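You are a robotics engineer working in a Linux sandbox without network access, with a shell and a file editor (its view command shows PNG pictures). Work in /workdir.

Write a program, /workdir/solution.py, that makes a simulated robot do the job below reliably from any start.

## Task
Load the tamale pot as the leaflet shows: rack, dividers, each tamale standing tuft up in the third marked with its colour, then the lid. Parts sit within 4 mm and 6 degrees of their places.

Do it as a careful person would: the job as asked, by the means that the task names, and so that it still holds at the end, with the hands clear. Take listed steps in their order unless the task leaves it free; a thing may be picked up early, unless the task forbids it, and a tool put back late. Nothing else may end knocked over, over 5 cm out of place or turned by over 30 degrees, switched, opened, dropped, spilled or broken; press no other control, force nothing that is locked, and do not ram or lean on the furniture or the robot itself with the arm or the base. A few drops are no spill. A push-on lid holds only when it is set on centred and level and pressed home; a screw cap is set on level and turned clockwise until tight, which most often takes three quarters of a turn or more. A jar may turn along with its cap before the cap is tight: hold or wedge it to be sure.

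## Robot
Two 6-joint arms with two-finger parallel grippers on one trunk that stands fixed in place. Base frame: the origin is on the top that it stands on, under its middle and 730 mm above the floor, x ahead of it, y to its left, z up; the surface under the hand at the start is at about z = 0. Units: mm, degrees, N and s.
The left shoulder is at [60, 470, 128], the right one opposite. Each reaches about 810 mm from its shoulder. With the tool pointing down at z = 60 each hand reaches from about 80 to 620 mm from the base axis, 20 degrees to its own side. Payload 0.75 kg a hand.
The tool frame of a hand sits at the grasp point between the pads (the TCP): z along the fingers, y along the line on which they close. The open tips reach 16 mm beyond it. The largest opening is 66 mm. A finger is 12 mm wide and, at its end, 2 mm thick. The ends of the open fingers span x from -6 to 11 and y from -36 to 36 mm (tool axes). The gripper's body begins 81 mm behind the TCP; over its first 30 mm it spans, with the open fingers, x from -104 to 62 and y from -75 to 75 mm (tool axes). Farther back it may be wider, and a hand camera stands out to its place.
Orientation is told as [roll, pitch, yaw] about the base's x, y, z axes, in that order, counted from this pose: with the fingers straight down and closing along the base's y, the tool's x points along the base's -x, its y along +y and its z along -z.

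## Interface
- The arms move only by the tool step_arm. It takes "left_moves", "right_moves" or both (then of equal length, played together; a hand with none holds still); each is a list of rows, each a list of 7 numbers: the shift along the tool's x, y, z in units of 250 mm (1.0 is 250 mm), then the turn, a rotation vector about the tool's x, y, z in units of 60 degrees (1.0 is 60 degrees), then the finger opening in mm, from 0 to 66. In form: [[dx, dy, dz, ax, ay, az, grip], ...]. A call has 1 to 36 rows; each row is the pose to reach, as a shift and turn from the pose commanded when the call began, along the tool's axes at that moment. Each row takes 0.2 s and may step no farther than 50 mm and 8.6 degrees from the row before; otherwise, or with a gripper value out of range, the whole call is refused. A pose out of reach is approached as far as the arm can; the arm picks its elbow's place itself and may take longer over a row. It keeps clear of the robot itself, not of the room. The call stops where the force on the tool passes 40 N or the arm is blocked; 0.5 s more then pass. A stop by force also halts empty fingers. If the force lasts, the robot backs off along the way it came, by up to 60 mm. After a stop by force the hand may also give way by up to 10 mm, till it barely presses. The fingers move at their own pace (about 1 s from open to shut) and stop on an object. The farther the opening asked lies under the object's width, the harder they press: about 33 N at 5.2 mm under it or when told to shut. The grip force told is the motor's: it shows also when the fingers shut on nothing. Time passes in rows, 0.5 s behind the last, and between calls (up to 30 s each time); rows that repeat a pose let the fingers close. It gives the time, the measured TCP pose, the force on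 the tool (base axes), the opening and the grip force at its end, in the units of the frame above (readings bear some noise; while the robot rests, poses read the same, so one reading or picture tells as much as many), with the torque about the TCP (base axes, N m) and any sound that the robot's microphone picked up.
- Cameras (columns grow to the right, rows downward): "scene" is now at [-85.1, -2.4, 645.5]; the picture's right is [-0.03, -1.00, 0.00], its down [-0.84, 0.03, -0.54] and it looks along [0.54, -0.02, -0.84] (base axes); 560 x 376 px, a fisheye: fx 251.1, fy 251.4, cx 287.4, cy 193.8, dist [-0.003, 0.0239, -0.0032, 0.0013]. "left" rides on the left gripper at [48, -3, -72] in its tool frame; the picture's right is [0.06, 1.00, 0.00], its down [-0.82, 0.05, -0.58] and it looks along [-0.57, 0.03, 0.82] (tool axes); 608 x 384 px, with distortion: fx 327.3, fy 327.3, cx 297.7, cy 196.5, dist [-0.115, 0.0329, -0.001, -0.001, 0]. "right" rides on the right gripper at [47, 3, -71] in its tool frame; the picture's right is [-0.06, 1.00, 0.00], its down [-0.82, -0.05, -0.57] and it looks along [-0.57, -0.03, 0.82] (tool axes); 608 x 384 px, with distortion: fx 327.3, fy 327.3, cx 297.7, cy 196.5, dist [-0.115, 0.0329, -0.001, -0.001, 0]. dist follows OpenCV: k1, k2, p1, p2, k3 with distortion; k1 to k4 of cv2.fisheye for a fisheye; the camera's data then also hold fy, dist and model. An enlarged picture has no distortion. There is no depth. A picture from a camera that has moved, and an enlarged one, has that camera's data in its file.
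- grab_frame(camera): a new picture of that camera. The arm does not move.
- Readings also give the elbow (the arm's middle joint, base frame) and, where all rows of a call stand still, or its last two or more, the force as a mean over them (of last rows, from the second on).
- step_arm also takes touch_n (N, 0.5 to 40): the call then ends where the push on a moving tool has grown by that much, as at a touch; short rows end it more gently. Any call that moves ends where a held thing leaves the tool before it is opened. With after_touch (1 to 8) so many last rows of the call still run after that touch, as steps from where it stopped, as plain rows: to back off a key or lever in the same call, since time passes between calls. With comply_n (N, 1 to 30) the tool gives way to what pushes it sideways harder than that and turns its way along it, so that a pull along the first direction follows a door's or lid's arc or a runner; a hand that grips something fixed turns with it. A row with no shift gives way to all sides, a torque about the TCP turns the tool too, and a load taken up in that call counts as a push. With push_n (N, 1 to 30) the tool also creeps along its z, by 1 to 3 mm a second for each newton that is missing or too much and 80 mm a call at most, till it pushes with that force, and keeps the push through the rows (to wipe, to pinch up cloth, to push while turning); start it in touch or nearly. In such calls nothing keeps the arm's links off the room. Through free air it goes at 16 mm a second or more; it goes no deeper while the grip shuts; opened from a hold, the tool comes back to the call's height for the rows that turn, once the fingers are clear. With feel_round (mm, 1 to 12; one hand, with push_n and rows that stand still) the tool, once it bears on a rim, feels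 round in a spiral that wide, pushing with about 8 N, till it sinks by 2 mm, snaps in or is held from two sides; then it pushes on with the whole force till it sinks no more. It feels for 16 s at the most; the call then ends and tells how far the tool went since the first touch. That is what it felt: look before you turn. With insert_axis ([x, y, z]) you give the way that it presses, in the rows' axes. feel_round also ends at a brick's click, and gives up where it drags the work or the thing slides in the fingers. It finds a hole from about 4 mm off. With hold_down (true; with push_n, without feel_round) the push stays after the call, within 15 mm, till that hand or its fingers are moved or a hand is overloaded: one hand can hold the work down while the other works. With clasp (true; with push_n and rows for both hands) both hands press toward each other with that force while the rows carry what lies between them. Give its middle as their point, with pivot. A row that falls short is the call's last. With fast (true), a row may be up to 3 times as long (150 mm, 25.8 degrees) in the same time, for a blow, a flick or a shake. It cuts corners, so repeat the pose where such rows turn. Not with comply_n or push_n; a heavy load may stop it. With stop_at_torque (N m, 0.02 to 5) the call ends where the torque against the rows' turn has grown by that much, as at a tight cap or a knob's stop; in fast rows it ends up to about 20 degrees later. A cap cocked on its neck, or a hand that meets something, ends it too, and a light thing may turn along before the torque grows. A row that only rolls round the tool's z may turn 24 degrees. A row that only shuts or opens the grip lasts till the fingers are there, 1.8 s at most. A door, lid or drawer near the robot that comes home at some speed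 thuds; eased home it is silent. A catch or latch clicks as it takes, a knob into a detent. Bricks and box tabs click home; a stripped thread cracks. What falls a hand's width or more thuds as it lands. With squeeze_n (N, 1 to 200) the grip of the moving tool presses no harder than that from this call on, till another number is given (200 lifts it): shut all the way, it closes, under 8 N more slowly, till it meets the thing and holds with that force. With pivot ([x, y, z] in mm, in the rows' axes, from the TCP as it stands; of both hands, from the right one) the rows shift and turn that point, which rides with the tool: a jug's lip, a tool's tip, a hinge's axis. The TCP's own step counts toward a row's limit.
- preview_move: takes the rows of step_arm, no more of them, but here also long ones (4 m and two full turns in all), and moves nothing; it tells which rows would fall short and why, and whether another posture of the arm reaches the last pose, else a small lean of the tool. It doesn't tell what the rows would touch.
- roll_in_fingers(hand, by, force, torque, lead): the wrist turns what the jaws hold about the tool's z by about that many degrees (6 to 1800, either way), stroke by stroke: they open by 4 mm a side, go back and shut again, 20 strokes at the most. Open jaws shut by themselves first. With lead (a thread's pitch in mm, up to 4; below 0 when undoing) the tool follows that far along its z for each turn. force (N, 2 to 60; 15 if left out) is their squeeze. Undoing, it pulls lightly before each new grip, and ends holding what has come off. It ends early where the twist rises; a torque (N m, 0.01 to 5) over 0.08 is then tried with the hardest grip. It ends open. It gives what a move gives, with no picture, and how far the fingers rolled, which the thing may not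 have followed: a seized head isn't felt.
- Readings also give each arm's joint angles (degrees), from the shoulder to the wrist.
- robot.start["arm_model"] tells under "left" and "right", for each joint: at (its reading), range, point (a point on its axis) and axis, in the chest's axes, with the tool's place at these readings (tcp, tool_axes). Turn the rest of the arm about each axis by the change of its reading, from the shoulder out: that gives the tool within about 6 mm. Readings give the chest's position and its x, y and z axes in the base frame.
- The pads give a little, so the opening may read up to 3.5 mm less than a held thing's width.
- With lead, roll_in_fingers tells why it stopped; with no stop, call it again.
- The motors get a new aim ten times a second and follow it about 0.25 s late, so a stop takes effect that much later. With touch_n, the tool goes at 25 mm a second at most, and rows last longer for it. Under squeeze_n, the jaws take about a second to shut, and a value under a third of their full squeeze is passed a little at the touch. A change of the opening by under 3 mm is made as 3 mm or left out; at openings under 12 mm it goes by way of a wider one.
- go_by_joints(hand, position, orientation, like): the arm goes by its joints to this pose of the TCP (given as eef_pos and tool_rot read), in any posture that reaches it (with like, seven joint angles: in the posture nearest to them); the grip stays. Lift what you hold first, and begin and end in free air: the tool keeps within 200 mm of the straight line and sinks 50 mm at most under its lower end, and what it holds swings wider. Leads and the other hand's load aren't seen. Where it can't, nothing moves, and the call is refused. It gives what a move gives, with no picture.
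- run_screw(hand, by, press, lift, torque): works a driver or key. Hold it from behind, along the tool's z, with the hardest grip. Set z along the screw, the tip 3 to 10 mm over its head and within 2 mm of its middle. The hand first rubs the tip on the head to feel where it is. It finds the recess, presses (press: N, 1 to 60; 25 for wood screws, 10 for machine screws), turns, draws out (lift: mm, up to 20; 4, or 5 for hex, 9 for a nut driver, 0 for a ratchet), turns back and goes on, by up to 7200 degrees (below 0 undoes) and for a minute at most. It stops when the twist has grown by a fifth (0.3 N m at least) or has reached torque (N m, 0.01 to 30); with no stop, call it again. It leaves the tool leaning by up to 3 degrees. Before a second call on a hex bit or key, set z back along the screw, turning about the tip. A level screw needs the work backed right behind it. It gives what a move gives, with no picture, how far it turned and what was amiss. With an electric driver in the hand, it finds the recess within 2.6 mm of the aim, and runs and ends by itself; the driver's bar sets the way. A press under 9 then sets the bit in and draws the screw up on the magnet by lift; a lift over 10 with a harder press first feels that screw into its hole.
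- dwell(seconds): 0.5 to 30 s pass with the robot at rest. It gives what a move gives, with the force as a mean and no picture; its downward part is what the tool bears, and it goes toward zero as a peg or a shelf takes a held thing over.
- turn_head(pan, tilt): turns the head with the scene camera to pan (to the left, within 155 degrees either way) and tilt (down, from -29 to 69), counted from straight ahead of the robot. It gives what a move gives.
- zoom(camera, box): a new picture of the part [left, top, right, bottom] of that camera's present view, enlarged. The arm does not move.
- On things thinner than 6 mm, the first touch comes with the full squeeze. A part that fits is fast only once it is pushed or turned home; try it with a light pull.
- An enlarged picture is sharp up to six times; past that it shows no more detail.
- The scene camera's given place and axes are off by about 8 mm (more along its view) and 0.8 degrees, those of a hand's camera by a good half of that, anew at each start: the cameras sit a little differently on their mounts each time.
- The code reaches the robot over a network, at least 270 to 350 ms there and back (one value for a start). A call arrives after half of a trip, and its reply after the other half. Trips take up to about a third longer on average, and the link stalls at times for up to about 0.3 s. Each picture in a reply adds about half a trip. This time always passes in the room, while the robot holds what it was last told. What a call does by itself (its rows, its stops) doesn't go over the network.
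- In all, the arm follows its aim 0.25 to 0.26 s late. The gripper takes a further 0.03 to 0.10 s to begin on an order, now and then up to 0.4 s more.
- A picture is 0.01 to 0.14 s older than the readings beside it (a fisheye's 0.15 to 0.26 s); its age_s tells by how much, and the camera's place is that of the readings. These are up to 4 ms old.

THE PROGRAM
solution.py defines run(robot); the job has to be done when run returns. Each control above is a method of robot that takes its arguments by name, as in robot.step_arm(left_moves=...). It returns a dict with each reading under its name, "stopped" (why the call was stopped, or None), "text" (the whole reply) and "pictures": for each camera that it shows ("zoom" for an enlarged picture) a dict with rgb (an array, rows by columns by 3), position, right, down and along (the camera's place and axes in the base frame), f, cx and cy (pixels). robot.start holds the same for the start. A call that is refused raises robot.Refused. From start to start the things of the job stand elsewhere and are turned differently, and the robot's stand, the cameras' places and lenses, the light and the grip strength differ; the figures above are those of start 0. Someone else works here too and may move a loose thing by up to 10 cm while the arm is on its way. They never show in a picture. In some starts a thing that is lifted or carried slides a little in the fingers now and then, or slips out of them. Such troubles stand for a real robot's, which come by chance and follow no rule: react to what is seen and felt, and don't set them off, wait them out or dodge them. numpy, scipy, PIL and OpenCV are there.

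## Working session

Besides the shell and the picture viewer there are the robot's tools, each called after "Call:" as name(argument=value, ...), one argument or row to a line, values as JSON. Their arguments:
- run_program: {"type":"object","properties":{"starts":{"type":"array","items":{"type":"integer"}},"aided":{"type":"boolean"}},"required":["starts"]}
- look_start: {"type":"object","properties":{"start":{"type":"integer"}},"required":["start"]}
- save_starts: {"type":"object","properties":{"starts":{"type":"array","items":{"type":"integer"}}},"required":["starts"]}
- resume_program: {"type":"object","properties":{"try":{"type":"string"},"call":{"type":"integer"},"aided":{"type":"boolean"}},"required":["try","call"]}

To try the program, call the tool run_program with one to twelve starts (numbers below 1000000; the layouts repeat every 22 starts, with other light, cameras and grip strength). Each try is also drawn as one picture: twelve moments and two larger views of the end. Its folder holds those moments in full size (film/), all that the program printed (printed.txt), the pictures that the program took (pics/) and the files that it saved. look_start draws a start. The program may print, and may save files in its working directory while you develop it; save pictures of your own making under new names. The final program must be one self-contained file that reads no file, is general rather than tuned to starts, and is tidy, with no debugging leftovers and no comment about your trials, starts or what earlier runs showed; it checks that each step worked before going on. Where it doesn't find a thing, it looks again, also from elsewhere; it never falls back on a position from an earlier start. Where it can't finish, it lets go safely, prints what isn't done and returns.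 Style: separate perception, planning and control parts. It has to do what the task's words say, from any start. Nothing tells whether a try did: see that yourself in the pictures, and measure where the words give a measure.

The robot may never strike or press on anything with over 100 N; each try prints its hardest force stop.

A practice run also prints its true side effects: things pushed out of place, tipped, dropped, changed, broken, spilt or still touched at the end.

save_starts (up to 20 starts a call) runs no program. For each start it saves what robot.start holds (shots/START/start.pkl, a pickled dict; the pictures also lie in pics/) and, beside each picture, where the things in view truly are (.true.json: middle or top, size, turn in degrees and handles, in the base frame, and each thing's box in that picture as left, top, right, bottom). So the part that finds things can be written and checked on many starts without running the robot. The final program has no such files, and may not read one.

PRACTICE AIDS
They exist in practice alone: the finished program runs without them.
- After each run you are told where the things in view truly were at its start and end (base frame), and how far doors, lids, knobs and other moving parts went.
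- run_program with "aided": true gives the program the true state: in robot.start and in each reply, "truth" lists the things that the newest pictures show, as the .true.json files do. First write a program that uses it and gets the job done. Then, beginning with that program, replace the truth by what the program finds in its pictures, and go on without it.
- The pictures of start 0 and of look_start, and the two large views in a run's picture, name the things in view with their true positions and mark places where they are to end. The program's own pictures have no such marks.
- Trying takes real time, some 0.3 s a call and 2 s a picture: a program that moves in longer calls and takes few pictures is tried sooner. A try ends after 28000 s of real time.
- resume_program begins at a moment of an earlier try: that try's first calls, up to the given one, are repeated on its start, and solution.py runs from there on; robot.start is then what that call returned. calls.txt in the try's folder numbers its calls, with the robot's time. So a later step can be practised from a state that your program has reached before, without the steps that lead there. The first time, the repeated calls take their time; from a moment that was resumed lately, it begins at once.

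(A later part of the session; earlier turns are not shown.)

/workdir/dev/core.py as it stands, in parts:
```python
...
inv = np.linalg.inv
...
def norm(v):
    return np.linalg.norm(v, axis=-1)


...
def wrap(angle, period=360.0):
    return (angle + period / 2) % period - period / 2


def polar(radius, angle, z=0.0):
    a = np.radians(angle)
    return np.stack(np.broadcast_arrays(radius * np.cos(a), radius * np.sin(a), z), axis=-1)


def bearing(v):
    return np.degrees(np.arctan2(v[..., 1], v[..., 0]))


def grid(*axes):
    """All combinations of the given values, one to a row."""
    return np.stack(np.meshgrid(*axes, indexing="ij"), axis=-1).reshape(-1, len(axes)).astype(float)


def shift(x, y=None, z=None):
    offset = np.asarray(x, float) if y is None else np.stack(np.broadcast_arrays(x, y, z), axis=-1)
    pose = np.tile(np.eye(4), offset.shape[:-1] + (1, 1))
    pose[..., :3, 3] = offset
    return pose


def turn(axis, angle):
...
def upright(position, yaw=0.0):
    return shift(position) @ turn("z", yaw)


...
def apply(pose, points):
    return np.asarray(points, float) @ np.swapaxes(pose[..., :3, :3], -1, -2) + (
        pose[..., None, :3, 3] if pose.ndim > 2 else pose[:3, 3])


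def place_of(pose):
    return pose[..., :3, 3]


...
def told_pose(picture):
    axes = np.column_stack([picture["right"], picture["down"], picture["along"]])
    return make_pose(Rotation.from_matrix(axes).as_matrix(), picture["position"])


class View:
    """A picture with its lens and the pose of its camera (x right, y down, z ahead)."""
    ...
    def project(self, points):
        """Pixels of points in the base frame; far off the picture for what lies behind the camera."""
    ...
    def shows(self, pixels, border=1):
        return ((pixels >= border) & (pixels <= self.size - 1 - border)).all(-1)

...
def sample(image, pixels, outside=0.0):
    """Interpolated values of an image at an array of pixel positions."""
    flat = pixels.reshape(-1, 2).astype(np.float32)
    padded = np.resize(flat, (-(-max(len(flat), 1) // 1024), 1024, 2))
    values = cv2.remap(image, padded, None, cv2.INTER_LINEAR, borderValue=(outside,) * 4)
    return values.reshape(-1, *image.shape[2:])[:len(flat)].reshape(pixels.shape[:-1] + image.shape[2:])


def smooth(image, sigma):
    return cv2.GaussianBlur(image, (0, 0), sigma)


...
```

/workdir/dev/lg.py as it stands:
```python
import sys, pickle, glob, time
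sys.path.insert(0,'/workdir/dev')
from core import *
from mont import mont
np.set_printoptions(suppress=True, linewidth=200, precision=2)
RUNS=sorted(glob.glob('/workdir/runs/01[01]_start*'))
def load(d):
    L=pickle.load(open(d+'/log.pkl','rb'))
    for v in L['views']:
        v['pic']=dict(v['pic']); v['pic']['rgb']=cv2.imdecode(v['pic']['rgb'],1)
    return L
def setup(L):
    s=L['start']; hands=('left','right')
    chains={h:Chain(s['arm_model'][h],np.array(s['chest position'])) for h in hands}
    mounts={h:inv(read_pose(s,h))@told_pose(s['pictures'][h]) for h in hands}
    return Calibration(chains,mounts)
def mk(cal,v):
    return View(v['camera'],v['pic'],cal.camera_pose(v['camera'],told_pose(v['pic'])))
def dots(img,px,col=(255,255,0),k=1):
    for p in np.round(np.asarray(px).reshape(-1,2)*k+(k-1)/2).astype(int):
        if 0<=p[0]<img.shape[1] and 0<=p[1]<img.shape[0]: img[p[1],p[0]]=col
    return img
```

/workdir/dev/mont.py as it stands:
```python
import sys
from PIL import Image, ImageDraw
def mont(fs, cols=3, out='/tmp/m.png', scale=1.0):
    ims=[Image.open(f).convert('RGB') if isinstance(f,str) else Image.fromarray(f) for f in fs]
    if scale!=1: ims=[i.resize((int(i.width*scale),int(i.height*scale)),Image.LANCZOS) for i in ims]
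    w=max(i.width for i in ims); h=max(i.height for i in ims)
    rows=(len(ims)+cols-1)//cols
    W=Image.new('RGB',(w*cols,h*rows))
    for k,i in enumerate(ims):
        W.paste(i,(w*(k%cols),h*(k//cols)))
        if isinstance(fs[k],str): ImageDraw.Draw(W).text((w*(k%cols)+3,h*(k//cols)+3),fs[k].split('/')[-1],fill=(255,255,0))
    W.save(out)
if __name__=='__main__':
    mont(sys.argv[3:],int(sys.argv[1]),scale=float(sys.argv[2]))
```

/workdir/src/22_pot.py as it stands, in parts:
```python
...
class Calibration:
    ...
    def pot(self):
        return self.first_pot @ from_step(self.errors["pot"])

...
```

```bash
cd /workdir/dev && cat >> lg.py <<'EOF'
POT_TRUE=upright([332,-2,9],0)
def cals(): return pickle.load(open('/workdir/dev/cals.pkl','rb'))
def all_truth(L):
    T=[]
    for tr in [L['start'].get('truth')]+[v['truth'] for v in L['views']]:
        for t in tr or []:
            if not any(u['name']==t['name'] and norm(np.array(u['centre'])-t['centre'])<10 for u in T): T.append(t)
    return T
def tamale_truth(t):
    c=np.array(t['centre'],float)
    if t['tilt']<45: return shift(c-[0,0,50])
    a=t['yaw']+90; want=-90 if c[1]<-440 and c[0]<560 else (180 if c[0]<200 else 0)
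    if abs(wrap(a-want))>90: a+=180
    return shift(c)@turn('z',a)@turn('y',90)@shift(0,0,-50)
EOF
cat > t11.py <<'EOF'
from lg import *
import matplotlib; matplotlib.use('Agg'); import matplotlib.pyplot as plt
EOF
python3 -c "import matplotlib" ; cat > t11.py <<'EOF'
from lg import *
C=cals(); S={}
for d in RUNS:
    L=load(d); cal=C[d]; G=cal.pot@inv(POT_TRUE); T=[t for t in all_truth(L) if 'tamale' in t['name'] and 'pot' not in t['name']]
    for v in L['views']:
        if v['tag'] not in('tile','misc'): continue
        view=mk(cal,v); hsv=cv2.cvtColor(smooth(view.rgb,.6)+1,cv2.COLOR_RGB2HSV)
        for t in T:
            P=G@tamale_truth(t); col=t['name'].split()[0]; eye=place_of(inv(P)@view.pose); az=bearing(eye)
            if abs(eye[2]-50)>3*norm(eye[:2]) or norm(eye)>(400 if v['camera']!='scene' else 2000): continue
            zs=np.arange(30,48.); A=az+np.linspace(-50,50,9)
            px=view.project(apply(P,polar(20.,A[:,None],zs[None,:])))
            if not view.shows(px,3).all(): continue
            s=sample(hsv,px); rgb=sample(view.rgb,px)
            sig={'pink':(rgb[...,0]+rgb[...,2])/2-rgb[...,1],'red':rgb[...,0]-1.6*rgb[...,1]+.3*rgb[...,2],'green':rgb[...,1]-1.3*rgb[...,0]}[col]/rgb.sum(-1)
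            k=sig.argmax(1); band=np.median(rgb[np.arange(9),k],0)
            if np.ptp(k)>5 or np.median(sig.max(1)-sig.min(1))<.04: continue
            S.setdefault(col+' band',[]).append(band)
            S.setdefault(col+' husk',[]).extend(sample(view.rgb,view.project(apply(P,polar(18.,A[::2],56.)))))
            S.setdefault(col+' low',[]).extend(sample(view.rgb,view.project(apply(P,polar(19.,A[::2],22.)))))
            S.setdefault('tuft',[]).extend(sample(view.rgb,view.project(apply(P,polar(9.,A[2:7:2],93.)))))
        if v['tag']=='tile':
            for name,pts in dict(board=[[200,130,9],[330,200,9],[210,-20,9],[480,180,9],[400,-130,9],[230,30,9]],table=[[100,200,0],[560,-250,0],[20,150,0],[350,460,0]],lid=[np.array(t['centre'])+[a,b,0] for t in all_truth(L) if 'lid' in t['name'] for a,b in[(-50,0),(0,50),(0,-50)]]).items():
                px=view.project(apply(G,np.array(pts,float))); S.setdefault(name,[]).extend(sample(view.rgb,px[view.shows(px,3)]))
for k in sorted(S):
    a=np.array(S[k],np.float32); h=cv2.cvtColor(a[None]+1,cv2.COLOR_RGB2HSV)[0]; m=np.degrees(np.angle(np.exp(1j*np.radians(h[:,0])).mean()))
    q=[2,10,50,90,98]
    print('%-11s %4d'%(k,len(a)),np.round(np.percentile(wrap(h[:,0]-m)+m,q)),np.percentile(h[:,1],q),np.round(np.percentile(h[:,2],q)))
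EOF
python3 t11.py
```

```text
Traceback (most recent call last):
  File "<string>", line 1, in <module>
    import matplotlib
ModuleNotFoundError: No module named 'matplotlib'
Traceback (most recent call last):
  File "/workdir/dev/t11.py", line 15, in <module>
    sig={'pink':(rgb[...,0]+rgb[...,2])/2-rgb[...,1],'red':rgb[...,0]-1.6*rgb[...,1]+.3*rgb[...,2],'green':rgb[...,1]-1.3*rgb[...,0]}[col]/rgb.sum(-1)
        ~~~~~~~~~~~~~~~~~~~~~~~~~~~~~~~~~~~~~~~~~~~~~~~~~~~~~~~~~~~~~~~~~~~~~~~~~~~~~~~~~~~~~~~~~~~~~~~~~~~~~~~~~~~~~~~~~~~~~~~~~~~~~^^^^^
KeyError: 'tamale'
```

```bash
cd /workdir/dev && sed -i "s/if 'tamale' in t\['name'\] and 'pot' not in t\['name'\]/if t['name'].endswith(' tamale')/" t11.py && python3 t11.py; python3 -c "
from lg import *
print({t['name']:t['size'] for d in RUNS for t in all_truth(load(d))})"
```

```text
board        164 [32. 33. 37. 43. 59.] [0.11 0.18 0.48 0.55 0.58] [ 66.  79. 146. 184. 198.]
green band   106 [ 79.  83.  95. 104. 107.] [0.58 0.6  0.72 0.84 0.87] [ 28.  31.  48. 105. 128.]
green husk   530 [47. 49. 55. 63. 69.] [0.47 0.52 0.6  0.67 0.71] [ 48.  56.  83. 153. 175.]
green low    530 [35. 37. 51. 65. 71.] [0.39 0.48 0.58 0.7  0.75] [ 45.  50.  76. 162. 191.]
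lid           66 [ 33.  37.  48. 162. 192.] [0.03 0.04 0.11 0.19 0.24] [122. 130. 147. 177. 202.]
pink band    107 [-19. -16. -10.  -5.  -2.] [0.57 0.63 0.68 0.73 0.76] [ 61.  65.  91. 172. 224.]
pink husk    535 [18. 19. 21. 24. 31.] [0.25 0.38 0.47 0.56 0.59] [ 63.  84. 119. 207. 245.]
pink low     535 [18. 20. 23. 40. 45.] [0.33 0.41 0.52 0.64 0.66] [ 60.  69.  94. 187. 243.]
red band     101 [ 7.  8. 10. 13. 14.] [0.77 0.82 0.89 0.96 0.97] [ 44.  55.  75. 121. 162.]
red husk     505 [24. 25. 27. 29. 32.] [0.43 0.65 0.73 0.8  0.82] [ 58.  69. 104. 178. 229.]
red low      505 [24. 26. 28. 39. 43.] [0.47 0.52 0.69 0.82 0.85] [ 55.  64.  92. 174. 233.]
table         99 [-188. -176. -164. -158. -157.] [0.09 0.12 0.2  0.26 0.29] [ 74.  87. 105. 126. 136.]
tuft         942 [ 0. 36. 40. 46. 50.] [0.   0.41 0.52 0.62 0.66] [  1.  64.  96. 183. 225.]Traceback (most recent call last):
  File "<string>", line 3, in <module>
    print({t['name']:t['size'] for d in RUNS for t in all_truth(load(d))})
                     ~^^^^^^^^
KeyError: 'size'
```

```bash
cd /workdir/dev && python3 - <<'EOF'
from lg import *
print({t['name']:t for d in RUNS for t in all_truth(load(d)) if not t['name'].endswith(' tamale') and t['name'] not in('divider','steaming rack','tamale pot lid')})
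R=[]
for n in range(40):
    s=pickle.load(open(f'/workdir/shots/{n}/start.pkl','rb'))
    row=[]
    for cam in ('scene','left','right'):
        p=s['pictures'][cam]; v=View(cam,p,told_pose(p)); pts=grid(np.arange(180,500,8),np.arange(-370,370,8),[9]); px=v.project(pts); c=sample(v.rgb,px[v.shows(px)])
        if len(c)<50: row+= [np.nan]*3; continue
        h=cv2.cvtColor(c[None]+1,cv2.COLOR_RGB2HSV)[0]; k=(abs(h[:,0]-37)<15)&(h[:,1]>.3)&(h[:,2]>np.median(h[:,2]))
        row+=list(np.median(h[k],0)) if k.sum()>30 else [np.nan]*3
    R.append(row)
print(np.nanpercentile(R,[0,10,50,90,100],axis=0))
EOF
```

```text
{'milk fudge': {'name': 'milk fudge', 'centre': [230.0, 701.0, 9.0], 'size': [58.0, 34.0, 17.0], 'yaw': 176.0, 'tilt': 0, 'foot_top_z': [0.0, 17.0]}, 'coconut bar': {'name': 'coconut bar', 'centre': [90.0, 691.0, 9.0], 'size': [58.0, 34.0, 17.0], 'yaw': -175.0, 'tilt': 0, 'foot_top_z': [0.0, 17.0]}, 'tamale pot': {'name': 'tamale pot', 'centre': [332.0, -2.0, 80.0], 'size': [242.0, 188.0, 142.0], 'yaw': -90.0, 'tilt': 0, 'foot_top_z': [9.0, 151.0]}, 'steamer board': {'name': 'steamer board', 'centre': [337.0, -2.0, 14.0], 'size': [780.0, 360.0, 27.0], 'yaw': -90.0, 'tilt': 0, 'foot_top_z': [0.0, 27.0]}, 'tamale steamer leaflet': {'name': 'tamale steamer leaflet', 'centre': [620.0, -2.0, 133.0], 'size': [420.0, 193.0, 265.0], 'yaw': -90.0, 'tilt': 0, 'foot_top_z': [0.0, 265.0]}, 'pink gift box right inner wall': {'name': 'pink gift box right inner wall', 'centre': [120.0, 768.0, 1.0], 'handles': [[120.0, 750.0, 1.0]], 'moves': 'turns', 'axis': [-1.0, 0.0, 0.0], 'pivot': [120.0, 793.0, 1.0], 'now': 0.0, 'shut_open': [90.0, 0.0]}}
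[[ 33.14   0.43 139.24  34.36   0.4  124.4   33.11   0.45 146.88]
 [ 33.87   0.46 151.22  35.12   0.41 180.47  33.96   0.47 170.33]
 [ 36.05   0.49 175.02  37.13   0.46 218.55  35.55   0.51 187.44]
 [ 37.88   0.53 205.95  39.34   0.48 239.26  37.24   0.53 218.3 ]
 [ 40.25   0.57 230.63  41.04   0.5  255.36  38.51   0.57 247.8 ]]
```

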